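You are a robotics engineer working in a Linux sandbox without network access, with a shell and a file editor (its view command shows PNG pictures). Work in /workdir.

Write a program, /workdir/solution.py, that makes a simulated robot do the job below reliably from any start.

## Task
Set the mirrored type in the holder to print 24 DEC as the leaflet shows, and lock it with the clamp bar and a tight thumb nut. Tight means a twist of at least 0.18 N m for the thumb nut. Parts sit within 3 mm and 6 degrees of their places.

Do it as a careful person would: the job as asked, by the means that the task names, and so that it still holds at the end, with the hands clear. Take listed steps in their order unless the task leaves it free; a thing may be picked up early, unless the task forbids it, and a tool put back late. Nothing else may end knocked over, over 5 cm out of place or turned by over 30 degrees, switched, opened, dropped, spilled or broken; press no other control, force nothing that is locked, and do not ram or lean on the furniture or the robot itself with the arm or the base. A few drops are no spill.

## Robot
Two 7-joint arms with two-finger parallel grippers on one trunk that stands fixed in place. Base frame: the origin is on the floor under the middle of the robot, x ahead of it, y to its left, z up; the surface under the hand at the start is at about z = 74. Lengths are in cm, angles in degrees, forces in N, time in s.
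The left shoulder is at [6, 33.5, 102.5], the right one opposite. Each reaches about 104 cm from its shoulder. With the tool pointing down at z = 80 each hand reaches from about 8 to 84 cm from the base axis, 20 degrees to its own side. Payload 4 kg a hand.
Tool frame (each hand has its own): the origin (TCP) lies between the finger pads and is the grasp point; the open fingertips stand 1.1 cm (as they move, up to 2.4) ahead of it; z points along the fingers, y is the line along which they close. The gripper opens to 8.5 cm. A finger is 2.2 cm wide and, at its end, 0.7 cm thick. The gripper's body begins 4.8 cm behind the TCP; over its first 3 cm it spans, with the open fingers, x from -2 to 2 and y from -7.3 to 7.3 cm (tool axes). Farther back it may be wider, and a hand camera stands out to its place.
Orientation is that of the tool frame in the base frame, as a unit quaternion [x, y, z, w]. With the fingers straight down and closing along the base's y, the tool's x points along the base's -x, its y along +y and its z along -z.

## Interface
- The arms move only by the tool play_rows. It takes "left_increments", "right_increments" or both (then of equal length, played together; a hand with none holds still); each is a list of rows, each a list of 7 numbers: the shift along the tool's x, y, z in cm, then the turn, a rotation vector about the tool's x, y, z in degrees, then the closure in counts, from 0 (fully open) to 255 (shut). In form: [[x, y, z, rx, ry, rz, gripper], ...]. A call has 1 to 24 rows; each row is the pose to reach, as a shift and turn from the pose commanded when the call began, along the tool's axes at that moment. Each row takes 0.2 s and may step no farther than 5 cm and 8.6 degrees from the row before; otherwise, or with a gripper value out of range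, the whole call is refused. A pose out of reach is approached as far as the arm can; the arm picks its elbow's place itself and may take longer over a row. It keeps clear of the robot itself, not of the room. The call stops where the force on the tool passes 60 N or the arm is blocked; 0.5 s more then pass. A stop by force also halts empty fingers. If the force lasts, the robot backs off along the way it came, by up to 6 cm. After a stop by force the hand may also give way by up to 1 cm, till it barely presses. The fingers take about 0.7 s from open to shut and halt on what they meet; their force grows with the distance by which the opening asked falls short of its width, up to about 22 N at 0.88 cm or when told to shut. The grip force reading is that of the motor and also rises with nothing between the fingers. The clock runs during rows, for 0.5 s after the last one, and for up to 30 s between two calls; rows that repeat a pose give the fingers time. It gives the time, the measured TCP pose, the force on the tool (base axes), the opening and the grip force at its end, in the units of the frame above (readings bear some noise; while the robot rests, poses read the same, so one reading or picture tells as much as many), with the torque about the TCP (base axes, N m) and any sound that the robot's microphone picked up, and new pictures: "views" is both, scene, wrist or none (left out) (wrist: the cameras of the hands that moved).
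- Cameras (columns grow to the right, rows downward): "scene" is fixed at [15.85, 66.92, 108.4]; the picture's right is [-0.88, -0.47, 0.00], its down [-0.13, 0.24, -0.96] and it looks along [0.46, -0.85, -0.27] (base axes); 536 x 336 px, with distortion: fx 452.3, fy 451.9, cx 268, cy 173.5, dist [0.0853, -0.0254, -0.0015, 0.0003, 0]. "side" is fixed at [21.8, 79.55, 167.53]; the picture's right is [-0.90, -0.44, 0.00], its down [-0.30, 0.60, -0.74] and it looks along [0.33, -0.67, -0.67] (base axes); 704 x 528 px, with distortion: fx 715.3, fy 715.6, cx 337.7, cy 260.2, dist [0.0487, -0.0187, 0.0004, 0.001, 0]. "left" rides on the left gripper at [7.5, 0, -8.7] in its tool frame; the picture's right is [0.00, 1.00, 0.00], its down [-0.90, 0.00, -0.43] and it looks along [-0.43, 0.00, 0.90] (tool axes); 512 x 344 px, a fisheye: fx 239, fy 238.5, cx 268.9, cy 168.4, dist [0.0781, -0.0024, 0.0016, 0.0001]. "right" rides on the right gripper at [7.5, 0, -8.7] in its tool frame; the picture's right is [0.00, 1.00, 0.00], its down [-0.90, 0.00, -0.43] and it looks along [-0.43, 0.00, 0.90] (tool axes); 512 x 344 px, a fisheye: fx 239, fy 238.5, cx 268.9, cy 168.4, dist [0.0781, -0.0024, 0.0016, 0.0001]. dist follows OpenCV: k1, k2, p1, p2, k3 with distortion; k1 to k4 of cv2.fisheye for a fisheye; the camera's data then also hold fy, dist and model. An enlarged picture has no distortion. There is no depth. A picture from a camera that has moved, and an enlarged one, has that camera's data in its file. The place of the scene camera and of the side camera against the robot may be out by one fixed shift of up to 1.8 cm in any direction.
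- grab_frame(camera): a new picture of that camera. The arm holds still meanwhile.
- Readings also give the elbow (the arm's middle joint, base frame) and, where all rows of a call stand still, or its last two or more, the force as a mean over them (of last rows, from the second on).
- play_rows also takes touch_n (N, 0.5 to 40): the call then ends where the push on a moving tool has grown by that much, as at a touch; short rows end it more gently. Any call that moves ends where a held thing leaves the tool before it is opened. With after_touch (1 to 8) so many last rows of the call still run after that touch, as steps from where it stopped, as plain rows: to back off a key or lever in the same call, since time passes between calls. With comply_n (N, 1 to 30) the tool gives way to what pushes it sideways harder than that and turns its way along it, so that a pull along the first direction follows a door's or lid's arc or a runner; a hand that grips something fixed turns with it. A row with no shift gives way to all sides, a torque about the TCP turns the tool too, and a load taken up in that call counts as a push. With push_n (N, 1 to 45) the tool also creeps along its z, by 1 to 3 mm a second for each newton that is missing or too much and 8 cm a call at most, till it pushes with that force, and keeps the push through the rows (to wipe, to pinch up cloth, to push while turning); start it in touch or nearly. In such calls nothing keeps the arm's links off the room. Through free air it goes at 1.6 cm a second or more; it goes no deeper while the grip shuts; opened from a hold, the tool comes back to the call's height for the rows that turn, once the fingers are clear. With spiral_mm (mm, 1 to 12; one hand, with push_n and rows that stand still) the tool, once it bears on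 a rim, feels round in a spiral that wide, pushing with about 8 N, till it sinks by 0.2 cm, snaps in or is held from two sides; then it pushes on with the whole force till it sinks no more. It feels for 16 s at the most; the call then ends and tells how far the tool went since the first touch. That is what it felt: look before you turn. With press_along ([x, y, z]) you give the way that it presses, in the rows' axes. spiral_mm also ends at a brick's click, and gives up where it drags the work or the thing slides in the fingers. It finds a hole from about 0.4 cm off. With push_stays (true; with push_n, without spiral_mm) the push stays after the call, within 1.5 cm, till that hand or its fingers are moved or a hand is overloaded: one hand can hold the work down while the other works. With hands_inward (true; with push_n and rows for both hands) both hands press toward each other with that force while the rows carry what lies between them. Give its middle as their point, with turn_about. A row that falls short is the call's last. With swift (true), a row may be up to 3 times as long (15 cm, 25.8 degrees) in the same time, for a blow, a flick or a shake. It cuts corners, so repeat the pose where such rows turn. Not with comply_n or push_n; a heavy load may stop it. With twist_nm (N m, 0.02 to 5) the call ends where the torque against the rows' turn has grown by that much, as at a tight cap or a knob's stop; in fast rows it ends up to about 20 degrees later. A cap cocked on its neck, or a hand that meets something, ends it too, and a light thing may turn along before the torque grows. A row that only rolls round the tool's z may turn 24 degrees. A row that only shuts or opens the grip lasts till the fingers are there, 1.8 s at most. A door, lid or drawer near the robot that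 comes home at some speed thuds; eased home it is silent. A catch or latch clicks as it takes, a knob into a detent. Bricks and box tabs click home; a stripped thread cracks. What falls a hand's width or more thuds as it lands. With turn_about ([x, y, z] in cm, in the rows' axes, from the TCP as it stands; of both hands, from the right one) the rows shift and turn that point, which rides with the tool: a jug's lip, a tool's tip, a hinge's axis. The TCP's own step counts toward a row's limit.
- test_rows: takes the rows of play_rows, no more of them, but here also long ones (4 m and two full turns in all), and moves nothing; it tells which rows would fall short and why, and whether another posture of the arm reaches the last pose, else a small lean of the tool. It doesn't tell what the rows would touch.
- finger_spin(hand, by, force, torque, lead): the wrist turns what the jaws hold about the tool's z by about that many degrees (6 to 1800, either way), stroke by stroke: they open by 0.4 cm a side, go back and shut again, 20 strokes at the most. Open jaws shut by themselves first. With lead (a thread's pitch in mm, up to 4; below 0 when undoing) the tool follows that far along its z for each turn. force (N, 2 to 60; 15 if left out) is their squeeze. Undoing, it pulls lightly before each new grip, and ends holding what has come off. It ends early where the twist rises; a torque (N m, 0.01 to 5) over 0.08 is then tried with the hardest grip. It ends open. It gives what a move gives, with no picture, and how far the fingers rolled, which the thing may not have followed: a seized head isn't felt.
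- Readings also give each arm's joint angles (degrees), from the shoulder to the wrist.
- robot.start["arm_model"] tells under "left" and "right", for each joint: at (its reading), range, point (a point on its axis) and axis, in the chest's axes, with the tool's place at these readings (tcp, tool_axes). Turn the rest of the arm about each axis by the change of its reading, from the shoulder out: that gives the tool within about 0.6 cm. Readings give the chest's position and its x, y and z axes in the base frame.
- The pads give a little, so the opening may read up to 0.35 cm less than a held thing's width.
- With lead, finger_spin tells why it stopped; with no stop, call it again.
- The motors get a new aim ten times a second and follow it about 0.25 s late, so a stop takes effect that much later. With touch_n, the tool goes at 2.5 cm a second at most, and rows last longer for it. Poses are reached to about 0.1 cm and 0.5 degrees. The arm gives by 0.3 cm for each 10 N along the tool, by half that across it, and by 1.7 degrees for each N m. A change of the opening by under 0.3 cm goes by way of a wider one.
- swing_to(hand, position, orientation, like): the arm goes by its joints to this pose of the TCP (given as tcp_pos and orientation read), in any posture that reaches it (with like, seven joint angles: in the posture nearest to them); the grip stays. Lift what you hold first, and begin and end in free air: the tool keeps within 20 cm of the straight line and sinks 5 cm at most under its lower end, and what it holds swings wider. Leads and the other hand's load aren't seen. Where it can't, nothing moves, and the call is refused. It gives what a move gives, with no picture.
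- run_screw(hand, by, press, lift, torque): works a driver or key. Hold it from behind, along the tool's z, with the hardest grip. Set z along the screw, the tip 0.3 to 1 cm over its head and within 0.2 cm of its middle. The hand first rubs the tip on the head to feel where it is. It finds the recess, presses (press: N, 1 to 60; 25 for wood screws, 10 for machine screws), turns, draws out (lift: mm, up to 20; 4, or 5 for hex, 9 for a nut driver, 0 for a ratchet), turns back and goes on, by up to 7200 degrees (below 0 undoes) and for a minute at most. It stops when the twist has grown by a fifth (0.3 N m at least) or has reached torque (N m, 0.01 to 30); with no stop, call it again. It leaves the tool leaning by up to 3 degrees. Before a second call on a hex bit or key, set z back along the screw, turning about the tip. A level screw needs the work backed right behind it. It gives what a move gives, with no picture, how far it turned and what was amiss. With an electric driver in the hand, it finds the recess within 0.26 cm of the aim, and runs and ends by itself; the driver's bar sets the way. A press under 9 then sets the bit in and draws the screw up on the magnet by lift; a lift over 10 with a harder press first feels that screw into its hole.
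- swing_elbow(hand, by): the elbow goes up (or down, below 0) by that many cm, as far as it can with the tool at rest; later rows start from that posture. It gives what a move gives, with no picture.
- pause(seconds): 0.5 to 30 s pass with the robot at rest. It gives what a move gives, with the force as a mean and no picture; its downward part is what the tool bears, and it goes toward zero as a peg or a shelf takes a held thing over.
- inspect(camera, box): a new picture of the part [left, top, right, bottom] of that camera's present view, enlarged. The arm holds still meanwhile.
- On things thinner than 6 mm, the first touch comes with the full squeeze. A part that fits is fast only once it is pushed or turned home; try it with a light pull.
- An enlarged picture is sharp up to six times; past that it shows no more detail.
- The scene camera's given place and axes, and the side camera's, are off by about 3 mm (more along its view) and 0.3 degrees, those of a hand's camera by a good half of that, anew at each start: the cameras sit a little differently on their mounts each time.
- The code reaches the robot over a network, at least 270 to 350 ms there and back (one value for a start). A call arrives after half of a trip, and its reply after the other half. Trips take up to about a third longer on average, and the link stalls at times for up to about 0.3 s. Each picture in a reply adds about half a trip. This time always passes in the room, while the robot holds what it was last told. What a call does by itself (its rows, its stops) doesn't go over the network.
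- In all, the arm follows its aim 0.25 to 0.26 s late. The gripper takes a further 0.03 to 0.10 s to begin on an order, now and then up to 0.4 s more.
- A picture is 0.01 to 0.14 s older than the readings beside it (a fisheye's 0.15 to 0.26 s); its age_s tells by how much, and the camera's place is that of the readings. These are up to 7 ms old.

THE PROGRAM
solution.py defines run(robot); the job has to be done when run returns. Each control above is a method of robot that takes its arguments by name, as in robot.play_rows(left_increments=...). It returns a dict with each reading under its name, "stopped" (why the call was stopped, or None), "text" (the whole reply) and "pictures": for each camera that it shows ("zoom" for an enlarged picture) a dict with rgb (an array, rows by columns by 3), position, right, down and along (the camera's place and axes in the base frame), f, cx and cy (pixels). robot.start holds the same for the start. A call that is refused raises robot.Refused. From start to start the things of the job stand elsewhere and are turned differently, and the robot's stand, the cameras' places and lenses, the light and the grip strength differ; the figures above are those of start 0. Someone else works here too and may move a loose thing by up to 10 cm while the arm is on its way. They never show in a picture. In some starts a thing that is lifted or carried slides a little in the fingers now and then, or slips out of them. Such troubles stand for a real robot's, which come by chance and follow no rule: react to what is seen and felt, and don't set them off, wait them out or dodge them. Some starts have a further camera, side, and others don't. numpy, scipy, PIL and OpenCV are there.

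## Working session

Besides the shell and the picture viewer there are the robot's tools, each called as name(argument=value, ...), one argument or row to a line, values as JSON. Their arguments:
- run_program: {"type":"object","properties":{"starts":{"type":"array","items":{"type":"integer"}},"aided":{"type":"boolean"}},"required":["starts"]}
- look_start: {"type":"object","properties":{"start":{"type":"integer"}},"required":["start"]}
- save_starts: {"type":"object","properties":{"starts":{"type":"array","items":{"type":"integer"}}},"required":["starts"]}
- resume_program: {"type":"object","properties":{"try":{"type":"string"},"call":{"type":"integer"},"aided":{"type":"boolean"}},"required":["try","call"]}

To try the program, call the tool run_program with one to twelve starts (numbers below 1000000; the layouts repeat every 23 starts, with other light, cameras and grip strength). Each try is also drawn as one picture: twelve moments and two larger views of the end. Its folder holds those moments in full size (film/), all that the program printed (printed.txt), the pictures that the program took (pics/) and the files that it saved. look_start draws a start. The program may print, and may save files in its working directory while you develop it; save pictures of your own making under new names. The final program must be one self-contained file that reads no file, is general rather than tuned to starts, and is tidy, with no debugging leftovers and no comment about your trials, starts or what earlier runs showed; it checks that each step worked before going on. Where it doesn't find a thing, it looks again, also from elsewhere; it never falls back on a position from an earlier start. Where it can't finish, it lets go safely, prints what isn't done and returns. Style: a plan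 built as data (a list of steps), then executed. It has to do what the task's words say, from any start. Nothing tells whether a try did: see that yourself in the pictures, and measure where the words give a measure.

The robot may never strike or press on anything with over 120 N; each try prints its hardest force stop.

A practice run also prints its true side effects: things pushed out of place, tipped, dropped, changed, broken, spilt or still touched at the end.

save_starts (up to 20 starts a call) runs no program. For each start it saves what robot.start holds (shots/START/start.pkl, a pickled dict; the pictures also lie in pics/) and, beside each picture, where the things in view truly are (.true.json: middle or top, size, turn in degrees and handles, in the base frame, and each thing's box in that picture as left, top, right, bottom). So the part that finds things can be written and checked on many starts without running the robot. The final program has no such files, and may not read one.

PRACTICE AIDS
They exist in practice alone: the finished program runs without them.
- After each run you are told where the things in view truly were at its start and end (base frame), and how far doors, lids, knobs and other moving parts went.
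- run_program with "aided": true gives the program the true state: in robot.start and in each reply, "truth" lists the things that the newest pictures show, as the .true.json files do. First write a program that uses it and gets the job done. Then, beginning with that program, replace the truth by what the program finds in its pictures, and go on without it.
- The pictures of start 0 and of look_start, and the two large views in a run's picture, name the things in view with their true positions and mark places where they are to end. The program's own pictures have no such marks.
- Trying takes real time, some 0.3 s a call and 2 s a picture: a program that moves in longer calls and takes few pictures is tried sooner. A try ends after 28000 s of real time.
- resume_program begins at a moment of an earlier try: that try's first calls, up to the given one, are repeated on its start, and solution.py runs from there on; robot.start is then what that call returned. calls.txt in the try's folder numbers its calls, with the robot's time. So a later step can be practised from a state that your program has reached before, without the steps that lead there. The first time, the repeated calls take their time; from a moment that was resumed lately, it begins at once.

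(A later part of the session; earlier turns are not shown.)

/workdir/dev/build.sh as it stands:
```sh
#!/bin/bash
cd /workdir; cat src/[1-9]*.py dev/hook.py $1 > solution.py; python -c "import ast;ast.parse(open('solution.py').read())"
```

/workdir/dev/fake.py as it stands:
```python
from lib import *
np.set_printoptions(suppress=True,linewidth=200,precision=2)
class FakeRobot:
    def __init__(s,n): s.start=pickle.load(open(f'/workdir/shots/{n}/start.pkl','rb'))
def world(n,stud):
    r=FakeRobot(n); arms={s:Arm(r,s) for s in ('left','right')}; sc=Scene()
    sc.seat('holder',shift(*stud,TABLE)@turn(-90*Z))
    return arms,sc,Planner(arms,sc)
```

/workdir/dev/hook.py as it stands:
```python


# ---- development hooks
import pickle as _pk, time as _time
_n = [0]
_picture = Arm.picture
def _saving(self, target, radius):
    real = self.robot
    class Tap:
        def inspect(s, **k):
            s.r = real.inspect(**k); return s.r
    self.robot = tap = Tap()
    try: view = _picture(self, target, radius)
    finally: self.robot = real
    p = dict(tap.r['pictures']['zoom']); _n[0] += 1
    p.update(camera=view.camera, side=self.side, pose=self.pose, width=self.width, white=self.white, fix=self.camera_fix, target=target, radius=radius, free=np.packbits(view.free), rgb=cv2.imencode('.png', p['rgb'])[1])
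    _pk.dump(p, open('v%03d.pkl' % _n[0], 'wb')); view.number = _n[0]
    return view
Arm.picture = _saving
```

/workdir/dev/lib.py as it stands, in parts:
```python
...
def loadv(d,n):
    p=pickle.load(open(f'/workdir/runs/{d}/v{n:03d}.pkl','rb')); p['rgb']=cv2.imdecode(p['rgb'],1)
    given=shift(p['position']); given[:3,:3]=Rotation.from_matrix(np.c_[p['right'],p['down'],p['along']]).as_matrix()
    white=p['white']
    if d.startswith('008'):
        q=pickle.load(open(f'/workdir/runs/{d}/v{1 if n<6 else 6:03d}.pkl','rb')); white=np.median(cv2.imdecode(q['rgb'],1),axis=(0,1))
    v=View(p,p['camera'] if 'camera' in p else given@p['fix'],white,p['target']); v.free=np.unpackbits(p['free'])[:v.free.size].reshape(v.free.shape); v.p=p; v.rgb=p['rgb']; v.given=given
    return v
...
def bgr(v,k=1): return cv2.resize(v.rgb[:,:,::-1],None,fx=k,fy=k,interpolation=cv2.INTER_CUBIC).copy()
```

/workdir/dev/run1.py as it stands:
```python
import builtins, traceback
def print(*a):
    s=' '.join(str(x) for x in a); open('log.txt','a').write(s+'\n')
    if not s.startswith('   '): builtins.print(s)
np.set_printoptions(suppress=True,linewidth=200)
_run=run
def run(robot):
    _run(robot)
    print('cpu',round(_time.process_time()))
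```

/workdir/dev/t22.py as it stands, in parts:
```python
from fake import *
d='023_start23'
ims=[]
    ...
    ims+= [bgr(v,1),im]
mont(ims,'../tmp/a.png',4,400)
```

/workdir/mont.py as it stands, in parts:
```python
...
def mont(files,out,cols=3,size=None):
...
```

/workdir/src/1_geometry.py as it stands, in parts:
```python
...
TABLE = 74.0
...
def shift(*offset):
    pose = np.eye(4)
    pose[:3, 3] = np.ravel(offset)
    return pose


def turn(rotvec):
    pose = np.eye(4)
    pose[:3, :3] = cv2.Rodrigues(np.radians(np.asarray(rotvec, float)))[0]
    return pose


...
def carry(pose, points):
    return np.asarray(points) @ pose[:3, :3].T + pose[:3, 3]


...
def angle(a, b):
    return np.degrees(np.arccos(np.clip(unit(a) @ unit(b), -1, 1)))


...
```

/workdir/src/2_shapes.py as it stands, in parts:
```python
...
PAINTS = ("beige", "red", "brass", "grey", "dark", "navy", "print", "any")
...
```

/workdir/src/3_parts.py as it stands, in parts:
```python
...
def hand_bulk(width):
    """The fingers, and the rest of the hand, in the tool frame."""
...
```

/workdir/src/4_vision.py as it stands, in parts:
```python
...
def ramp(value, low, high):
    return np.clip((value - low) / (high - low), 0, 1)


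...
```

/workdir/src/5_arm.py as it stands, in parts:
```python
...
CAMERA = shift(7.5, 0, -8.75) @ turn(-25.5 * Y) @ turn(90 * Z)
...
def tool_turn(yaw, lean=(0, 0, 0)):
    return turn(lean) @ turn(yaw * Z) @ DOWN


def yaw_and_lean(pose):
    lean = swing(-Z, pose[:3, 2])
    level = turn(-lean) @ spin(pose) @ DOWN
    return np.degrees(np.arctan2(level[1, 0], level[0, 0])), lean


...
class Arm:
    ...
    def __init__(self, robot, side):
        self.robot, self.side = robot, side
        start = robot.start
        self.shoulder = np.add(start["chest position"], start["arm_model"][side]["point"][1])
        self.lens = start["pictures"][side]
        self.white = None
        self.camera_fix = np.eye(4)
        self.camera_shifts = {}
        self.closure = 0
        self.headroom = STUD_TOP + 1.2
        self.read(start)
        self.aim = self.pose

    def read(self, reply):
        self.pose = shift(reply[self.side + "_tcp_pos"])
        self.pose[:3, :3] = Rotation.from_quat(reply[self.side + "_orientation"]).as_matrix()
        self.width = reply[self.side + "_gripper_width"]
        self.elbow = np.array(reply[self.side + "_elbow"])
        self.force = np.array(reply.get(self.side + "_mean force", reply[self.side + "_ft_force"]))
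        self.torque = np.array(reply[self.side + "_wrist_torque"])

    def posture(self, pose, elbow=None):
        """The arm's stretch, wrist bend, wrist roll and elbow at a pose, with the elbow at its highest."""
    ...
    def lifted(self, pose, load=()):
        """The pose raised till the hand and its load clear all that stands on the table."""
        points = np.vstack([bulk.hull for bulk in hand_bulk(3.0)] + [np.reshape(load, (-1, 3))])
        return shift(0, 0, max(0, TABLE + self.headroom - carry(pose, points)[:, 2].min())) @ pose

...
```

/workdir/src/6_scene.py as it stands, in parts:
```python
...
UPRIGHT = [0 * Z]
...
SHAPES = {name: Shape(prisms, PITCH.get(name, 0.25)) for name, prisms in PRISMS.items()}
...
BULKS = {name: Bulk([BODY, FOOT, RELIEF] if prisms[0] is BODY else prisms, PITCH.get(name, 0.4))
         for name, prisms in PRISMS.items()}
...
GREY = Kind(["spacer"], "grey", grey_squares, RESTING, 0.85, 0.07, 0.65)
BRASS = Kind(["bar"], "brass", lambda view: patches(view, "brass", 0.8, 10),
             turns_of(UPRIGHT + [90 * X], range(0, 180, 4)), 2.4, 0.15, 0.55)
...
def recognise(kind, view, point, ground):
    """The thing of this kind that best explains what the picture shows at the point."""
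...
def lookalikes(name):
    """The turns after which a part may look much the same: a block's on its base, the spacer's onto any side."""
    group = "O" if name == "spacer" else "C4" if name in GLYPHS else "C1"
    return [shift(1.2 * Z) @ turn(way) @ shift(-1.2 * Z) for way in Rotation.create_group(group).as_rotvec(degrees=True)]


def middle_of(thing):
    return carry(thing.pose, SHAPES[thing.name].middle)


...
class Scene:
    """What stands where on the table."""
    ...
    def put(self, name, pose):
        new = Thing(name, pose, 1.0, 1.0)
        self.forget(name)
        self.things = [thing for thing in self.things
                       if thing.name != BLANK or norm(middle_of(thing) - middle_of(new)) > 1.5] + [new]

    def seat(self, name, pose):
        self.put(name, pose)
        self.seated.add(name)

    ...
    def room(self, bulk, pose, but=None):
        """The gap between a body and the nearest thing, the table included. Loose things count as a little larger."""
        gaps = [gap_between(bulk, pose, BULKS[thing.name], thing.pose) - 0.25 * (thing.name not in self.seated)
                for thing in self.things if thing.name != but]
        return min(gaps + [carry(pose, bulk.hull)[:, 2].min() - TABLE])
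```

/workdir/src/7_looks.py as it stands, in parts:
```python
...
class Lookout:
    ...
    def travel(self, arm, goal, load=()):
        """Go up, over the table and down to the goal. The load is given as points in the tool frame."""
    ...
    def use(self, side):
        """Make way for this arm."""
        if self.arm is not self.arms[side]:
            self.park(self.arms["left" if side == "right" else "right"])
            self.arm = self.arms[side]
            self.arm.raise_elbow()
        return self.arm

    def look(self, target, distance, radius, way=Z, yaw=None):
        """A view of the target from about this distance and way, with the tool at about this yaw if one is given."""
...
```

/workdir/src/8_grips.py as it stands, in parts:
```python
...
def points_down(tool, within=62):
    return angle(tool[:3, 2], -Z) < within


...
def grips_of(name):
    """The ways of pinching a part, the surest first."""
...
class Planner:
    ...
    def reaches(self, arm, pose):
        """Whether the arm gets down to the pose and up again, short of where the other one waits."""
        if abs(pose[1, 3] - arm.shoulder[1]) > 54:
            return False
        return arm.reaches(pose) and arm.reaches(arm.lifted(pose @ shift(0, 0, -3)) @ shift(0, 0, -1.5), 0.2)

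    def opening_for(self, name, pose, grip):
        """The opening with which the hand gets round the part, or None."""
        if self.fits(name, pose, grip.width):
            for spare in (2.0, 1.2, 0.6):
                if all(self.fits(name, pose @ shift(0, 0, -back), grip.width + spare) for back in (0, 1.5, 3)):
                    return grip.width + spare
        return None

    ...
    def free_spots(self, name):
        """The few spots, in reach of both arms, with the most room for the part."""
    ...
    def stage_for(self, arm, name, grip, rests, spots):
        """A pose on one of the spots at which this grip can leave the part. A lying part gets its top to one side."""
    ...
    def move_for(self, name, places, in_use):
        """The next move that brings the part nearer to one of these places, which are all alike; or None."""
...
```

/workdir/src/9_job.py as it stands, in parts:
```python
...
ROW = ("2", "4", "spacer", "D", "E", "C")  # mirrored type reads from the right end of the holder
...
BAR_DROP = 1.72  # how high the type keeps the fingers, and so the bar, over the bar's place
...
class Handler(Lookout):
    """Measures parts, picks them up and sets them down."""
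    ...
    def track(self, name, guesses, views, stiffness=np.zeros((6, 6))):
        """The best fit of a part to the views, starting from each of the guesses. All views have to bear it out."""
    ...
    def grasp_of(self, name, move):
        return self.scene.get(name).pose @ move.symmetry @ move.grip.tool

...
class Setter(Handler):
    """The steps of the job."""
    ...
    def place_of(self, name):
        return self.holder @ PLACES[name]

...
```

```bash
cd /workdir; grep -v -e glyph -e settle runs/023_start28/log.txt | cut -c1-170 | sed -n '/DROP spacer/,$p' | grep -v -e feed -e firm/ | head -24; echo ...;  grep -v -e glyph -e settle runs/023_start28/log.txt | cut -c1-170 | sed -n '/DROP bar/,$p' | grep -v -e feed -e firm/ | grep -v '^  [A-Za-z ]*File\|~~' | head -40; echo; echo ==== 33;  grep -v -e glyph -e settle runs/023_start33/log.txt | cut -c1-170 | sed -n '/DROP spacer/,$p' | grep -v -e feed -e firm/ | head -40
```

```text
DROP spacer [-4.7 -9.6  7.1]
Could not set the spacer in the holder: spacer slipped out of the fingers.
   seat 2 54 [ 0.01 -0.02  0.02] [ 0.1 -0.   0.2] miss 0.03 q 0.89 0.55
   seat 4 54 [ 0.   -0.03  0.04] [0.1 0.  0.1] miss 0.05 q 0.88 1.0
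   seen 58 spacer [53.2 11.2 75.1] 0.46 0.55
   seen 64 spacer [53.8 13.5 75.6] 0.52 0.21
   seen 65 spacer [51.5  9.9 75.2] 0.0 0.0
   seen 69 spacer [52.8 11.5 75.3] 0.78 1.0
   measure spacer 70 [52.83 11.45 75.21] moved [ 0.03 -0.07 -0.12] [-3.  1. -1.] q 0.79 1.0
   pick spacer left stage tool [ 0.   -1.95  0.18] lean 122 cost 0 open 4.2 yaw -96 [51. 40. 97.]
   shut 2.2 arm error [0.05 0.08 0.09] [-0.21  0.06  0.23]
   in hand 73 [0.02 0.   0.01] [-0.  -0.1  0. ] q 0.76 0.98 w 2.2
   measure spacer 74 [52.95 -3.03 75.23] moved [-0.03 -0.09 -0.06] [-5. -0. -0.] q 0.85 1.0
   measure spacer 77 [52.97 -3.04 75.27] moved [ 0.02 -0.01  0.04] [-0. -0.  0.] q 0.76 1.0
   pick spacer right stage tool [ 0.   -2.22  0.8 ] lean 105 cost 0 open 4.2 yaw 85 [  54.   40. -116.]
   shut 2.2 arm error [-0.08  0.07 -0.09] [0.14 0.14 0.04]
   in hand 80 [-0.02  0.   -0.01] [-0. -0.  0.] q 0.81 0.95 w 2.2
   measure spacer 81 [52.86 -2.99 75.26] moved [-0.13 -0.15 -0.07] [-4. -0. -0.] q 0.86 1.0
   measure spacer 84 [52.86 -2.97 75.32] moved [0.   0.02 0.06] [-0.  1. -0.] q 0.78 1.0
   pick spacer right stage tool [ 0.   -2.22  0.8 ] lean 105 cost 0 open 4.2 yaw 84 [  54.   41. -117.]
   shut 2.21 arm error [ 0.02 -0.13 -0.03] [ 0.01  0.04 -0.14]
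   in hand 87 [-0.04  0.    0.11] [-0.  -1.4 -0. ] q 0.91 0.95 w 2.21
   measure spacer 88 [53.09 -3.24 75.23] moved [-0.02 -0.21 -0.04] [-4. -1. -0.] q 0.86 1.0
   measure spacer 91 [53.1  -3.25 75.36] moved [ 0.01 -0.01  0.13] [ 0. -0.  0.] q 0.73 1.0
...
DROP bar [ 0.7 -7.6  6.6]
Could not lay on the clamp bar: bar slipped out of the fingers.
   seen 324 bar [56.5 -2.8 74.6] 0.73 1.0
   seat 2 325 [-0.   -0.01 -0.01] [ 0.3 -0.1  0.1] miss 0.03 q 0.91 1.0
   seat 4 325 [-0.   -0.01  0.  ] [0.4 0.1 0.1] miss 0.03 q 0.87 1.0
   seat spacer 325 [-0.01  0.    0.  ] [0.3 0.  0.1] miss 0.01 q 0.95 1.0
   seat D 325 [-0.    0.03  0.01] [0.5 0.1 0.1] miss 0.03 q 0.73 0.63
   seat E 325 [ 0.01 -0.01  0.  ] [0.5 0.1 0.1] miss 0.04 q 0.83 0.54
   seat C 325 [-0.03 -0.02 -0.01] [ 0.4 -0.1 -0.1] miss 0.04 q 0.83 0.56
   seat 2 327 [-0.01 -0.01 -0.02] [ 0.1 -0.   0. ] miss 0.02 q 0.91 1.0
   seat 4 327 [-0.02 -0.01 -0.  ] [0.1 0.1 0.1] miss 0.02 q 0.87 1.0
   seat spacer 327 [-0.02  0.01  0.  ] [0.1 0.1 0.1] miss 0.02 q 0.95 1.0
   seat D 327 [-0.01  0.03  0.01] [0.2 0.1 0. ] miss 0.03 q 0.8 0.62
   seat E 327 [ 0.   -0.01 -0.01] [0.2 0.2 0.1] miss 0.02 q 0.78 0.54
   seat C 327 [-0.03 -0.02 -0.02] [ 0.1 -0.1 -0. ] miss 0.03 q 0.85 0.56
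Could not lay on the clamp bar: 49.60473585575825 is not a number from -40 to 40.
Traceback (most recent call last):
Refused: 49.60473585575825 is not a number from -40 to 40

Could not lay on the clamp bar: the left arm stopped on its way: the pose is out of reach.
   seen 330 bar [56.5 -2.8 74.6] 0.96 0.83
Could not lay on the clamp bar: the left arm stopped on its way: the pose is out of reach.
   seen 332 bar [56.6 -2.8 74.6] 0.94 1.0
Could not lay on the clamp bar: the left arm stopped on its way: the pose is out of reach.
   seen 334 bar [56.5 -2.8 74.6] 0.94 1.0
Could not lay on the clamp bar: the left arm stopped on its way: the pose is out of reach.
   seen 336 bar [56.5 -2.8 74.6] 0.93 1.0
Could not lay on the clamp bar: the left arm stopped on its way: the pose is out of reach.
   seen 338 bar [56.5 -2.8 74.6] 0.93 1.0
Could not lay on the clamp bar: the left arm stopped on its way: the pose is out of reach.

==== 33
DROP spacer [ 4.3 -3.1  6.7]
Could not set the spacer in the holder: spacer slipped out of the fingers.
   seen 62 spacer [58.1 -3.5 76.7] 0.58 1.0
   seat 2 63 [-0.04  0.04  0.01] [ 0.3  0.  -0.1] miss 0.04 q 0.1 1.0
   seat 4 63 [-0.07  0.07  0.  ] [ 0.2  0.1 -0. ] miss 0.07 q 0.04 1.0
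   seen 66 4 [58.8 -0.9 77.1] 0.44 1.0
   seen 67 spacer [58.1 -3.6 76.7] 0.57 1.0
   seen 68 spacer [58.1 -3.6 76.7] 0.58 1.0
   seen 70 4 [58.8 -0.9 77.1] 0.45 1.0
   seen 71 spacer [59.4 -3.1 77.8] 0.65 1.0
   seen 73 4 [58.9 -0.9 77.1] 0.39 1.0
   seen 74 unread block [59.2 -1.5 76.9] 0.22 1.0
   seen 75 spacer [57.7 -3.  77.1] 0.56 1.0
   seen 76 spacer [58.  -6.4 75.5] 0.41 1.0
   seen 77 spacer [61.7 -6.8 75.3] 0.47 1.0
   seen 81 A [58.3 -0.7 78.4] 0.22 1.0
   seen 82 spacer [59.4 -2.4 77.8] 0.54 1.0
   seen 84 unread block [59.2 -0.1 76.9] 0.0 0.0
   seen 88 4 [58.3  0.2 78.4] 0.33 1.0
   seen 89 unread block [58.4  0.1 77.4] 0.5 1.0
   seen 90 unread block [58.3 -1.6 77.7] 0.25 1.0
   seen 90 unread block [56.9 -1.3 77.4] 0.48 1.0
   seen 92 4 [58.8 -0.9 77.1] 0.51 0.94
   seen 93 unread block [58.8 -2.1 77.1] 0.37 0.81
   seen 94 unread block [59.  -1.2 78.2] 0.44 0.9
   seen 95 spacer [58.2 -2.4 76.7] 0.69 0.41
   seen 99 unread block [60.5 -3.3 77.5] 0.34 1.0
   seen 99 spacer [57.9 -5.6 75.1] 0.57 1.0
   seen 101 unread block [59.2 -2.7 77.4] 0.88 0.27
   seen 102 spacer [61.6 -7.5 75.9] 0.53 0.94
   seen 103 spacer [61.6 -7.5 75.9] 0.52 1.0
   seen 105 spacer [ 66.5 -19.8  75.1] 0.46 1.0
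   seen 108 spacer [56.3 -7.9 75.1] 0.28 1.0
   seen 110 unread block [59.  -3.1 77.2] 0.31 1.0
   seen 111 spacer [61.8 -7.  75.6] 0.48 1.0
   seen 112 spacer [58.2 -7.  75.3] 0.47 1.0
   seen 114 unread block [ 84.6 -23.6  75.6] 0.43 1.0
   seen 117 spacer [56.8 -7.2 75.5] 0.48 1.0
Could not set the spacer in the holder: spacer is not to be seen.
   seen 123 A [55.3 21.5 76.1] 0.79 1.0
```

```bash
cd /workdir/dev; cat > t23.py <<'EOF'
from fake import *
d='023_start26'
h=Handler.__new__(Handler); h.scene=Scene()
views=[loadv(d,66),loadv(d,68)]
t=recognise(GREY,views[0],views[0].target,74); t=h.track('spacer',[t.pose@a for a in lookalikes('spacer')],views)
print(t.pose,t.quality, carry(t.pose,BULKS['spacer'].hull)[:,2].min())
arms,sc,pl=world(3,(66.7,2.5)); sc.put('spacer',t.pose); name='spacer'
import collections
c=collections.Counter()
us=[g for g in grips_of(name) if points_down(g.tool)]
for g in us:
    tool=t.pose@g.tool
    if points_down(tool):
        k=(round(angle(g.tool[:3,2],-Z)),round(angle(tool[:3,2],-Z)),g.width)
        c[k,'all']+=1
        for s in arms:
            if pl.reaches(arms[s],tool):
                c[k,'reach',s]+=1
                if pl.opening_for(name,tool,g):
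                    c[k,'open',s]+=1
                    if pl.stage_for(arms[s],name,g,UPRIGHT,pl.free_spots(name)) is not None: c[k,'stage',s]+=1
for k in sorted(c): print(k,c[k])
for g in us:
    tool=t.pose@g.tool
    if points_down(tool) and g.cost==0: print(g.width,tool[:3,:3].T.round(2).tolist(),[np.round(arms[s].posture(tool)[:3]) for s in arms],[round(sc.room(b,tool,name),2) for b in hand_bulk(g.width)])
print('---- 28')
for n in range(322,332):
    p=loadv('023_start28',n).p
    print(n,p['side'],p['pose'][:3,3],np.round(yaw_and_lean(p['pose'])[0]),yaw_and_lean(p['pose'])[1],np.round(arms[p['side']].posture(p['pose'])[:3]))
r=FakeRobot(3).start
print(r['left_joint angles'],r['arm_model']['left']['range'])
EOF
python t23.py; tail -50 ../runs/023_start28/calls.txt | head -22
```

```text
[[ 0.91  0.17 -0.37 47.46]
 [ 0.41 -0.36  0.84 -0.92]
 [ 0.01 -0.92 -0.39 75.96]
 [ 0.    0.    0.    1.  ]] 0.8651322930076211 73.90285490468584
((58, 55, 2.2), 'all') 162
((58, 55, 2.2), 'open', 'right') 58
((58, 55, 2.2), 'reach', 'left') 29
((58, 55, 2.2), 'reach', 'right') 140
((58, 56, 2.2), 'all') 108
((58, 56, 2.2), 'open', 'right') 18
((58, 56, 2.2), 'reach', 'left') 27
((58, 56, 2.2), 'reach', 'right') 54
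2.2 [[-0.23, 0.52, -0.82], [0.91, 0.41, 0.01], [0.34, -0.75, -0.57]] [array([32., 60., -7.]), array([66., 94., 38.])] [np.float64(0.43), np.float64(-0.94)]
2.2 [[0.23, -0.52, 0.82], [-0.91, -0.41, -0.01], [0.34, -0.75, -0.57]] [array([ 32.,  60., 173.]), array([  66.,   94., -142.])] [np.float64(0.43), np.float64(2.3)]
---- 28
322 left [46.7   1.56 82.43] -78.0 [ 0.03 -0.2   0.  ] [ 53.  49. 140.]
323 left [63.79  3.37 96.06] 110.0 [ 0.06  0.17 -0.  ] [ 70.  90. -43.]
324 left [63.8   3.37 96.04] 110.0 [ 0.05  0.18 -0.  ] [ 70.  90. -43.]
325 left [63.87 -0.42 93.35] 90.0 [ 0.06  0.25 -0.  ] [ 71.  91. -60.]
326 left [63.94  4.7  93.86] 90.0 [ 0.08  0.24 -0.  ] [ 69.  85. -64.]
327 left [63.83 -0.61 93.54] 90.0 [ 0.06  0.24 -0.  ] [ 71.  91. -60.]
328 left [64.01  4.68 93.95] 90.0 [ 0.05  0.26 -0.  ] [ 69.  86. -64.]
329 left [53.31 11.79 96.1 ] 112.0 [ 0.02 -0.11  0.  ] [ 58.  70. -43.]
330 left [53.31 11.79 96.1 ] 112.0 [ 0.02 -0.12  0.  ] [ 58.  70. -43.]
331 left [53.95  4.53 96.31] 110.0 [ 0.01 -0.13  0.  ] [ 61.  74. -39.]
[-37.8, 29.0, -68.7, 91.0, 27.4, 79.0, 146.1] [[-175.0, 175.0], [-126.0, 126.0], [-175.0, 175.0], [2.0, 145.0], [-175.0, 175.0], [-117.0, 117.0], [-175.0, 175.0]]
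1116 2550.9 s play_rows
1117 2552.4 s play_rows
1118 2553.6 s play_rows
1119 2554.6 s play_rows
1120 2555.8 s play_rows
1121 2557.8 s play_rows
1122 2558.9 s swing_elbow
1123 2559.2 s inspect
1124 2559.8 s inspect
1125 2562.5 s play_rows
1126 2563.9 s play_rows
1127 2565.2 s play_rows
1128 2566.2 s play_rows
1129 2567.4 s play_rows
1130 2569.2 s play_rows
1131 2570.3 s swing_elbow
1132 2570.6 s inspect
1133 2571.2 s inspect
1134 2574.0 s play_rows
1135 2575.4 s play_rows
1136 2576.7 s play_rows
1137 2577.7 s play_rows
```

```bash
cd /workdir/dev; cat > t24.py <<'EOF'
from fake import *
d='023_start28'
h=Setter(FakeRobot(5)); sc=h.scene
sc.seat('holder',shift(66.65,-2.5,TABLE)@turn(-90*Z))
for n in ROW: sc.seat(n,h.place_of(n))
v=loadv(d,330); t=recognise(BRASS,v,BRASS.clues(v)[0],74); sc.put('bar',t.pose); print(t.pose)
arm=h.arm=h.arms['left']; arm.aim=arm.pose=loadv(d,328).p['pose']; arm.elbow=arm.posture(arm.pose)[3]
m=h.planner.move_for('bar',[h.place_of('bar')@shift(0,0,BAR_DROP)],'left'); print(m.side,m.final,m.grip)
hover=arm.lifted(h.grasp_of('bar',m)@shift(0,0,-3)); print(hover[:3,3],yaw_and_lean(hover),arm.posture(hover))
def play(poses,**k):
    for p in poses: print('  ',p[:3,3],round(yaw_and_lean(p)[0]),yaw_and_lean(p)[1],np.round(arm.posture(p)[:3]))
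    arm.aim=arm.pose=poses[-1]; arm.elbow=arm.posture(arm.pose)[3]
arm.play=play; arm.picture=lambda *a:None
middle,radius=middle_of(t),SHAPES['bar'].radius+1.5
way = Z if angle(carry(hover, CAMERA[:3, 3]) - middle, Z) > 18 else -hover[:3, 2]
h.look(middle,15+radius,radius,way,yaw_and_lean(hover)[0]); print('->hover'); h.travel(arm,hover)
EOF
python t24.py
```

```text
[[-0.04 -1.   -0.   56.54]
 [ 1.   -0.04  0.   -2.76]
 [-0.   -0.    1.   74.05]
 [ 0.    0.    0.    1.  ]]
left False Grip(cost=66, tool=array([[-0.85,  0.07,  0.52, -0.05],
       [ 0.  ,  0.99, -0.14,  0.28],
       [-0.53, -0.12, -0.84,  2.88],
       [ 0.  ,  0.  ,  0.  ,  1.  ]]), width=3.78)
[55.89 -4.39 82.8 ] (np.float64(89.7336024512992), array([31.96, -7.33,  0.  ])) (np.float64(71.61528498191701), np.float64(99.91814456538512), np.float64(-40.748048371722035), array([ 32.06,   2.76, 114.3 ]))
   [64.01  4.68 93.95] 90 [ 0.05  0.26 -0.  ] [ 69.  85. -64.]
   [61.53  4.7  92.37] 90 [ 0.03  0.17 -0.  ] [ 66.  78. -63.]
   [59.05  4.72 90.8 ] 90 [ 0.02  0.09 -0.  ] [ 64.  72. -62.]
   [56.57  4.75 89.22] 90 [ 0. -0.  0.] [ 61.  67. -61.]
   [56.57  4.75 89.22] 90 [ 0. -0.  0.] [ 61.  67. -61.]
->hover
   [56.57  4.75 89.22] 90 [ 0. -0.  0.] [ 61.  67. -61.]
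   [56.44  2.92 87.94] 90 [ 6.39 -1.47  0.  ] [ 62.  70. -54.]
   [56.3   1.09 86.65] 90 [12.78 -2.93  0.  ] [ 64.  75. -48.]
   [56.16 -0.74 85.37] 90 [19.18 -4.4   0.  ] [ 67.  81. -43.]
   [56.03 -2.56 84.08] 90 [25.57 -5.86  0.  ] [ 69.  89. -41.]
   [55.89 -4.39 82.8 ] 90 [31.96 -7.33  0.  ] [ 72. 100. -41.]
   [55.89 -4.39 82.8 ] 90 [31.96 -7.33  0.  ] [ 72. 100. -41.]
```

```bash
cd /workdir; cat > dev/run6.py <<'EOF'
def run(robot):
    s = Setter(robot); P=builtins.print
    home = {k: robot.start[k+"_joint angles"] for k in ("left","right")}
    s.use("left"); arm=s.arm
    def st(tag,r):
        arm.read(r); P(tag, r["stopped"], np.round(r["left_joint angles"]), "elbow", arm.elbow, "best", arm.posture(arm.pose)[3].round(), "tcp", arm.pose[:3,3].round(1), r["t"])
    goal=shift(62,5,104)@tool_turn(90)
    s.travel(arm,goal)
    for by in (-15,-15,-15,30,30): st(f"swing {by}", robot.swing_elbow(hand="left",by=by))
    q=[float(v) for v in Rotation.from_matrix(goal[:3,:3]).as_quat()]
    for like in ([-20,110,150,70,0,-60,0],[30,110,-150,70,0,-60,0],[-20,110,-150,70,170,60,0]):
        try: st("to low", robot.swing_to(hand="left",position=[62.,5.,104.],orientation=q,like=like))
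        except Exception as e: P("refused",e); continue
        for by in (30,30): st(f"swing {by}", robot.swing_elbow(hand="left",by=by))
        park=shift(42,38,100)@tool_turn(90)
        try: st("home", robot.swing_to(hand="left",position=[42.,38.,100.],orientation=q,like=home["left"]))
        except Exception as e: P("refused",e); continue
        arm.aim=arm.pose
        s.travel(arm,goal)
EOF
dev/build.sh "dev/run1.py dev/run6.py"
```

```text
(no output)
```

run_program(
  starts=[28],
)

```text
start 28: the program ran to its end; ended at 50 s after 18 calls; force stops 0; side effects: none; picture: runs/024_start28/film.png
truly, at the start (base frame, cm): letter c block middle [71.5, 8.7, 75.5], turned 147.0 degrees; letter d block middle [79.3, 16.4, 75.5], turned 168.0 degrees; letter e block middle [44.7, 0.0, 75.5], turned 140.0 degrees; figure two block middle [46.4, -30.9, 75.5], turned 94.0 degrees; blank spacer middle [50.6, 6.0, 75.2], turned -160.0 degrees; figure four block middle [73.4, -7.4, 75.5], turned -73.0 degrees; clamp bar middle [78.1, 3.9, 74.5], turned 102.0 degrees; thumb nut middle [57.3, -38.8, 75.3], turned 15.0 degrees; letter a block middle [60.3, 16.5, 76.1], turned -88.0 degrees; letter n block middle [60.3, 28.5, 76.1], turned -87.0 degrees; figure five block middle [60.3, -21.5, 76.1], turned -87.0 degrees; figure six block middle [66.9, -30.5, 76.1], turned -85.0 degrees
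truly, at the end (base frame, cm): letter c block middle [71.5, 8.7, 75.5], turned 147.0 degrees; letter d block middle [79.3, 16.4, 75.5], turned 168.0 degrees; letter e block middle [44.7, 0.0, 75.5], turned 140.0 degrees; figure two block middle [46.4, -30.9, 75.5], turned 94.0 degrees; blank spacer middle [50.6, 6.0, 75.2], turned -160.0 degrees; figure four block middle [73.4, -7.4, 75.5], turned -73.0 degrees; clamp bar middle [78.1, 3.9, 74.5], turned 102.0 degrees; thumb nut middle [57.3, -38.8, 75.3], turned 15.0 degrees; letter a block middle [60.3, 16.5, 76.1], turned -88.0 degrees; figure five block middle [60.3, -21.5, 76.1], turned -87.0 degrees; figure six block middle [66.9, -30.5, 76.1], turned -85.0 degrees; letter n block middle [60.3, 28.5, 76.1], turned -87.0 degrees; leaflet middle [94.3, -8.4, 87.3], turned -93.0 degrees
swing -15 None [  13.   65. -100.   31.   85.  116.   42.] elbow [ 43.45  25.91 120.67] best [ 34.  19. 130.] tcp [ 62.    4.9 104. ] 11.2
swing -15 None [  13.   65. -100.   31.   85.  116.   42.] elbow [ 43.13  25.86 120.51] best [ 34.  19. 130.] tcp [ 62.    4.9 104.1] 12.4
swing -15 None [  13.   65. -100.   31.   85.  116.   42.] elbow [ 43.13  25.86 120.51] best [ 34.  19. 130.] tcp [ 62.    4.9 104. ] 13.5
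swing 30 None [ 22.  50. -16.  32.  12.  99.  59.] elbow [ 35.71  21.36 129.89] best [ 34.  19. 130.] tcp [ 62.    4.9 104.1] 17.4
swing 30 None [ 22.  50. -16.  32.  12.  99.  59.] elbow [ 35.86  21.35 130.11] best [ 34.  19. 130.] tcp [ 62.    4.9 104. ] 18.5
refused it found no way there; nothing moved
to low None [26. 49. -1. 33.  1. 99. 64.] elbow [ 34.39  19.56 130.53] best [ 34.  19. 130.] tcp [ 62.    5.  104.1] 20.5
swing 30 None [26. 49. -1. 33.  1. 99. 64.] elbow [ 34.52  19.65 130.14] best [ 34.  19. 130.] tcp [ 62.   5. 104.] 21.7
swing 30 None [26. 49. -1. 33.  1. 99. 64.] elbow [ 34.52  19.65 130.14] best [ 34.  19. 130.] tcp [ 62.   5. 104.] 22.8
home None [ -5.  10.   4. 104.  -0.  66.  99.] elbow [ 13.28  34.07 144.04] best [ 13.  34. 144.] tcp [ 42.  38. 100.] 26.9
to low None [  13.   66. -103.   32.   87.  117.   42.] elbow [ 43.65  25.84 120.18] best [ 34.  19. 130.] tcp [ 62.   5. 104.] 36.3
swing 30 None [ 21.  50. -23.  32.  17.  99.  58.] elbow [ 36.52  22.37 129.68] best [ 34.  19. 130.] tcp [ 62.   5. 104.] 40.0
swing 30 None [25. 49. -6. 33.  4. 98. 62.] elbow [ 35.09  20.13 130.45] best [ 34.  19. 130.] tcp [ 62.   5. 104.] 41.7
home None [ -7.  10.   2. 104.  -0.  66.  98.] elbow [ 13.32  34.63 143.74] best [ 13.  34. 144.] tcp [ 41.9  38.  100. ] 45.8
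```

```bash
cd /workdir/dev; grep '   holder' ../runs/023_start28/log.txt; sed -i "s/v=loadv(d,330)/v=loadv(d,int(sys.argv[1]))/; s/shift(66.65,-2.5,TABLE)/shift(66.66,-2.52,TABLE)/" t24.py; for n in 324 332; do python t24.py $n | cut -c1-150; done
```

```text
   holder [66.63 -2.52 74.  ] [  0.    -0.   -90.04] fix [ 0.1  -0.1  -0.16] [ 0.07  0.13 -0.14] 0.74
   holder [66.63 -2.54 74.  ] [  0.     0.   -90.04] fix [-0.14  0.07 -0.25] [ 0.03 -0.01  0.02] 0.76
[[-0.03 -1.    0.02 56.54]
 [ 1.   -0.03 -0.   -2.81]
 [ 0.    0.02  1.   74.03]
 [ 0.    0.    0.    1.  ]]
left False Grip(cost=66, tool=array([[-0.85, -0.07, -0.52,  0.05],
       [ 0.  ,  0.99, -0.14,  0.28],
       [ 0.53, -0.12, -0.84,  2.88],
       [ 0.  ,  0.  ,  0.  ,  1.  ]]), width=3.78)
[55.88 -1.22 82.77] (np.float64(94.51468040656039), array([-31.37,  -8.64,   0.  ])) (np.float64(49.70549710460318), np.float64(31.084660135801), np.f
   [64.01  4.68 93.95] 90 [ 0.05  0.26 -0.  ] [ 69.  85. -64.]
   [63.86  4.79 93.78] 97 [-0.43 -0.42  0.  ] [ 68.  83. -57.]
   [63.71  4.91 93.61] 104 [-0.91 -1.09  0.  ] [ 68.  81. -50.]
   [63.57  5.03 93.44] 111 [-1.39 -1.77  0.  ] [ 67.  78. -43.]
   [63.42  5.15 93.27] 118 [-1.87 -2.44  0.  ] [ 66.  76. -36.]
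   [63.27  5.26 93.1 ] 125 [-2.35 -3.12  0.  ] [ 66.  74. -29.]
   [63.12  5.38 92.93] 133 [-2.83 -3.79  0.  ] [ 65.  72. -22.]
   [62.98  5.5  92.75] 140 [-3.31 -4.47  0.  ] [ 64.  70. -15.]
   [62.83  5.61 92.58] 147 [-3.79 -5.14  0.  ] [64. 68. -8.]
   [62.68  5.73 92.41] 154 [-4.27 -5.82  0.  ] [63. 66. -1.]
   [62.53  5.85 92.24] 161 [-4.75 -6.49  0.  ] [62. 64.  6.]
   [62.38  5.96 92.07] 168 [-5.23 -7.16  0.  ] [62. 62. 13.]
   [62.24  6.08 91.9 ] 176 [-5.71 -7.84  0.  ] [61. 60. 20.]
   [62.09  6.2  91.73] -177 [-6.19 -8.51  0.  ] [60. 58. 26.]
   [61.94  6.31 91.56] -170 [-6.67 -9.19  0.  ] [60. 56. 33.]
   [61.79  6.43 91.39] -163 [-7.15 -9.86  0.  ] [59. 54. 40.]
   [61.64  6.55 91.22] -156 [ -7.63 -10.54   0.  ] [58. 52. 47.]
   [61.5   6.66 91.05] -149 [ -8.11 -11.21   0.  ] [58. 50. 54.]
   [61.35  6.78 90.88] -142 [ -8.59 -11.89   0.  ] [57. 48. 60.]
   [61.2   6.9  90.71] -134 [ -9.07 -12.56   0.  ] [56. 46. 67.]
   [61.05  7.01 90.54] -127 [ -9.55 -13.24   0.  ] [56. 44. 74.]
   [60.91  7.13 90.37] -120 [-10.03 -13.91   0.  ] [55. 42. 80.]
   [60.76  7.25 90.2 ] -113 [-10.51 -14.59   0.  ] [54. 40. 87.]
   [60.61  7.36 90.03] -106 [-10.99 -15.26   0.  ] [54. 38. 93.]
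   [60.46  7.48 89.86] -99 [-11.47 -15.94   0.  ] [ 53.  37. 100.]
   [60.31  7.6  89.69] -91 [-11.95 -16.61   0.  ] [ 52.  35. 106.]
   [60.17  7.71 89.52] -84 [-12.43 -17.29   0.  ] [ 52.  33. 112.]
   [60.02  7.83 89.35] -77 [-12.91 -17.96   0.  ] [ 51.  31. 119.]
   [59.87  7.95 89.18] -70 [-13.4  -18.64   0.  ] [ 50.  29. 125.]
   [59.72  8.06 89.01] -63 [-13.88 -19.31   0.  ] [ 50.  27. 130.]
   [59.57  8.18 88.84] -56 [-14.36 -19.99   0.  ] [ 49.  25. 136.]
   [59.43  8.3  88.67] -49 [-14.84 -20.66   0.  ] [ 48.  24. 142.]
   [59.28  8.41 88.5 ] -41 [-15.32 -21.34   0.  ] [ 48.  22. 147.]
   [59.13  8.53 88.33] -34 [-15.8  -22.01   0.  ] [ 47.  20. 151.]
   [58.98  8.65 88.16] -27 [-16.28 -22.68   0.  ] [ 46.  18. 156.]
   [58.84  8.76 87.98] -20 [-16.76 -23.36   0.  ] [ 46.  17. 160.]
   [58.69  8.88 87.81] -13 [-17.24 -24.03   0.  ] [ 45.  15. 162.]
   [58.54  9.   87.64] -6 [-17.72 -24.71   0.  ] [ 44.  13. 164.]
   [58.39  9.11 87.47] 2 [-18.2  -25.38   0.  ] [ 44.  12. 165.]
   [58.24  9.23 87.3 ] 9 [-18.68 -26.06   0.  ] [ 43.  11. 164.]
   [58.1   9.35 87.13] 16 [-19.16 -26.73   0.  ] [ 43.  10. 161.]
   [57.95  9.46 86.96] 23 [-19.64 -27.41   0.  ] [ 42.   9. 155.]
   [57.8   9.58 86.79] 30 [-20.12 -28.08   0.  ] [ 41.   9. 149.]
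   [57.65  9.7  86.62] 37 [-20.6  -28.76   0.  ] [ 41.   9. 143.]
   [57.51  9.81 86.45] 44 [-21.08 -29.43   0.  ] [ 40.  10. 138.]
   [57.36  9.93 86.28] 52 [-21.56 -30.11   0.  ] [ 39.  11. 135.]
   [57.21 10.05 86.11] 59 [-22.04 -30.78   0.  ] [ 39.  13. 135.]
   [57.06 10.16 85.94] 66 [-22.52 -31.46   0.  ] [ 38.  14. 135.]
   [56.91 10.28 85.77] 73 [-23.   -32.13   0.  ] [ 38.  16. 137.]
   [56.77 10.4  85.6 ] 80 [-23.48 -32.81   0.  ] [ 37.  18. 140.]
   [56.62 10.51 85.43] 87 [-23.96 -33.48   0.  ] [ 37.  20. 144.]
   [56.47 10.63 85.26] 95 [-24.44 -34.16   0.  ] [ 36.  22. 148.]
   [56.47 10.63 85.26] 95 [-24.44 -34.16   0.  ] [ 36.  22. 148.]
->hover
   [56.47 10.63 85.26] 95 [-24.44 -34.16   0.  ] [ 36.  22. 148.]
   [56.46 10.39 85.21] 87 [-24.58 -33.64   0.  ] [ 36.  21. 143.]
   [56.45 10.15 85.16] 80 [-24.72 -33.11   0.  ] [ 36.  21. 138.]
   [56.43  9.9  85.11] 72 [-24.87 -32.59   0.  ] [ 37.  20. 132.]
   [56.42  9.66 85.06] 65 [-25.01 -32.07   0.  ] [ 37.  20. 127.]
   [56.41  9.42 85.  ] 58 [-25.15 -31.55   0.  ] [ 37.  19. 122.]
   [56.4   9.18 84.95] 50 [-25.29 -31.03   0.  ] [ 38.  19. 117.]
   [56.39  8.94 84.9 ] 43 [-25.43 -30.51   0.  ] [ 38.  18. 113.]
   [56.37  8.7  84.85] 36 [-25.57 -29.99   0.  ] [ 38.  18. 108.]
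   [56.36  8.45 84.8 ] 28 [-25.71 -29.47   0.  ] [ 38.  18. 103.]
   [56.35  8.21 84.75] 21 [-25.86 -28.95   0.  ] [39. 17. 99.]
   [56.34  7.97 84.7 ] 14 [-26.   -28.43   0.  ] [39. 17. 94.]
   [56.32  7.73 84.65] 6 [-26.14 -27.91   0.  ] [39. 17. 90.]
   [56.31  7.49 84.6 ] -1 [-26.28 -27.39   0.  ] [39. 17. 85.]
   [56.3   7.24 84.55] -8 [-26.42 -26.86   0.  ] [40. 17. 81.]
   [56.29  7.   84.5 ] -16 [-26.56 -26.34   0.  ] [40. 16. 77.]
   [56.28  6.76 84.45] -23 [-26.7  -25.82   0.  ] [40. 16. 72.]
   [56.26  6.52 84.39] -30 [-26.85 -25.3    0.  ] [41. 16. 68.]
   [56.25  6.28 84.34] -38 [-26.99 -24.78   0.  ] [41. 17. 64.]
   [56.24  6.03 84.29] -45 [-27.13 -24.26   0.  ] [41. 17. 59.]
   [56.23  5.79 84.24] -52 [-27.27 -23.74   0.  ] [41. 17. 55.]
   [56.22  5.55 84.19] -60 [-27.41 -23.22   0.  ] [42. 17. 50.]
   [56.2   5.31 84.14] -67 [-27.55 -22.7    0.  ] [42. 17. 46.]
   [56.19  5.07 84.09] -74 [-27.69 -22.18   0.  ] [42. 17. 41.]
   [56.18  4.83 84.04] -82 [-27.84 -21.66   0.  ] [43. 18. 36.]
   [56.17  4.58 83.99] -89 [-27.98 -21.14   0.  ] [43. 18. 31.]
   [56.15  4.34 83.94] -97 [-28.12 -20.62   0.  ] [43. 18. 26.]
   [56.14  4.1  83.89] -104 [-28.26 -20.09   0.  ] [43. 19. 21.]
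   [56.13  3.86 83.84] -111 [-28.4  -19.57   0.  ] [44. 19. 16.]
   [56.12  3.62 83.78] -119 [-28.54 -19.05   0.  ] [44. 20. 11.]
   [56.11  3.37 83.73] -126 [-28.68 -18.53   0.  ] [44. 20.  5.]
   [56.09  3.13 83.68] -133 [-28.83 -18.01   0.  ] [45. 21. -0.]
   [56.08  2.89 83.63] -141 [-28.97 -17.49   0.  ] [45. 21. -6.]
   [56.07  2.65 83.58] -148 [-29.11 -16.97   0.  ] [ 45.  22. -11.]
   [56.06  2.41 83.53] -155 [-29.25 -16.45   0.  ] [ 45.  22. -17.]
   [56.05  2.16 83.48] -163 [-29.39 -15.93   0.  ] [ 46.  23. -23.]
   [56.03  1.92 83.43] -170 [-29.53 -15.41   0.  ] [ 46.  23. -29.]
   [56.02  1.68 83.38] -177 [-29.67 -14.89   0.  ] [ 46.  24. -35.]
   [56.01  1.44 83.33] 175 [-29.81 -14.37   0.  ] [ 47.  24. -41.]
   [56.    1.2  83.28] 168 [-29.96 -13.85   0.  ] [ 47.  25. -47.]
   [55.99  0.96 83.24] 161 [-30.1  -13.32   0.  ] [ 47.  25. -53.]
   [55.97  0.71 83.18] 153 [-30.24 -12.8    0.  ] [ 47.  26. -59.]
   [55.96  0.47 83.12] 146 [-30.38 -12.28   0.  ] [ 48.  27. -65.]
   [55.95  0.23 83.07] 139 [-30.52 -11.76   0.  ] [ 48.  27. -71.]
   [55.94 -0.01 83.02] 131 [-30.66 -11.24   0.  ] [ 48.  28. -78.]
   [55.92 -0.25 82.97] 124 [-30.8  -10.72   0.  ] [ 49.  29. -84.]
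   [55.91 -0.5  82.92] 117 [-30.95 -10.2    0.  ] [ 49.  29. -90.]
   [55.9  -0.74 82.87] 109 [-31.09  -9.68   0.  ] [ 49.  30. -97.]
   [55.89 -0.98 82.82] 102 [-31.23  -9.16   0.  ] [  49.   30. -103.]
   [55.88 -1.22 82.77] 95 [-31.37  -8.64   0.  ] [  50.   31. -110.]
   [55.88 -1.22 82.77] 95 [-31.37  -8.64   0.  ] [  50.   31. -110.]
[[-0.04 -1.   -0.   56.55]
 [ 1.   -0.04 -0.   -2.77]
 [ 0.   -0.    1.   74.06]
 [ 0.    0.    0.    1.  ]]
left False Grip(cost=66, tool=array([[-0.85,  0.07,  0.52, -0.05],
       [ 0.  ,  0.99, -0.14,  0.28],
       [-0.53, -0.12, -0.84,  2.88],
       [ 0.  ,  0.  ,  0.  ,  1.  ]]), width=3.78)
[55.91 -4.41 82.8 ] (np.float64(89.74760893919252), array([32.06, -7.29,  0.  ])) (np.float64(71.68829927746413), np.float64(100.26272686031324), np.f
   [64.01  4.68 93.95] 90 [ 0.05  0.26 -0.  ] [ 69.  85. -64.]
   [61.54  4.7  92.37] 90 [ 0.03  0.17 -0.  ] [ 66.  78. -63.]
   [59.06  4.72 90.8 ] 90 [ 0.02  0.09 -0.  ] [ 64.  72. -62.]
   [56.59  4.73 89.22] 90 [ 0. -0.  0.] [ 61.  67. -61.]
   [56.59  4.73 89.22] 90 [ 0. -0.  0.] [ 61.  67. -61.]
->hover
   [56.59  4.73 89.22] 90 [ 0. -0.  0.] [ 61.  67. -61.]
   [56.45  2.91 87.94] 90 [ 6.41 -1.46  0.  ] [ 63.  70. -54.]
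   [56.32  1.08 86.65] 90 [12.83 -2.92  0.  ] [ 64.  75. -48.]
   [56.18 -0.75 85.37] 90 [19.24 -4.38  0.  ] [ 67.  82. -43.]
   [56.05 -2.58 84.08] 90 [25.65 -5.84  0.  ] [ 69.  90. -41.]
   [55.91 -4.41 82.8 ] 90 [32.06 -7.29  0.  ] [ 72. 100. -41.]
   [55.91 -4.41 82.8 ] 90 [32.06 -7.29  0.  ] [ 72. 100. -41.]
```

```bash
cd /workdir/dev; cat > t25.py <<'EOF'
from fake import *
ims=[]
for d,n in [('023_start33',k) for k in (61,63,64,69,72,79,87,91)]+[('023_start23',k) for k in (49,53)]:
    v=loadv(d,n); print(n,v.p['radius'],round(v.scale,1),v.eye)
    pale=v.paints[PAINTS.index("grey")] * ramp(v.tones[..., 0], -0.5, -0.3)
    ims+= [bgr(v,1),cv2.cvtColor((pale*255).astype(np.uint8),cv2.COLOR_GRAY2BGR)]
mont(ims,'../tmp/a.png',6,320)
EOF
python t25.py
```

```text
61 19 11.8 [ 58.42   1.64 105.18]
63 4.38359619417409 53.3 [ 58.1  -14.49  93.96]
64 4.38359619417409 48.4 [58.7  -1.99 97.84]
69 19 10.1 [ 48.58   1.9  103.18]
72 19 10.1 [ 60.04  -1.07 102.03]
79 19 10.2 [ 41.49 -26.27 100.82]
87 19 12.1 [ 42.16  20.65 101.24]
91 19 10.4 [ 60.22   1.27 101.19]
49 19 12.0 [ 58.5   -2.88 105.03]
53 19 11.9 [ 58.5   -2.88 105.03]
```

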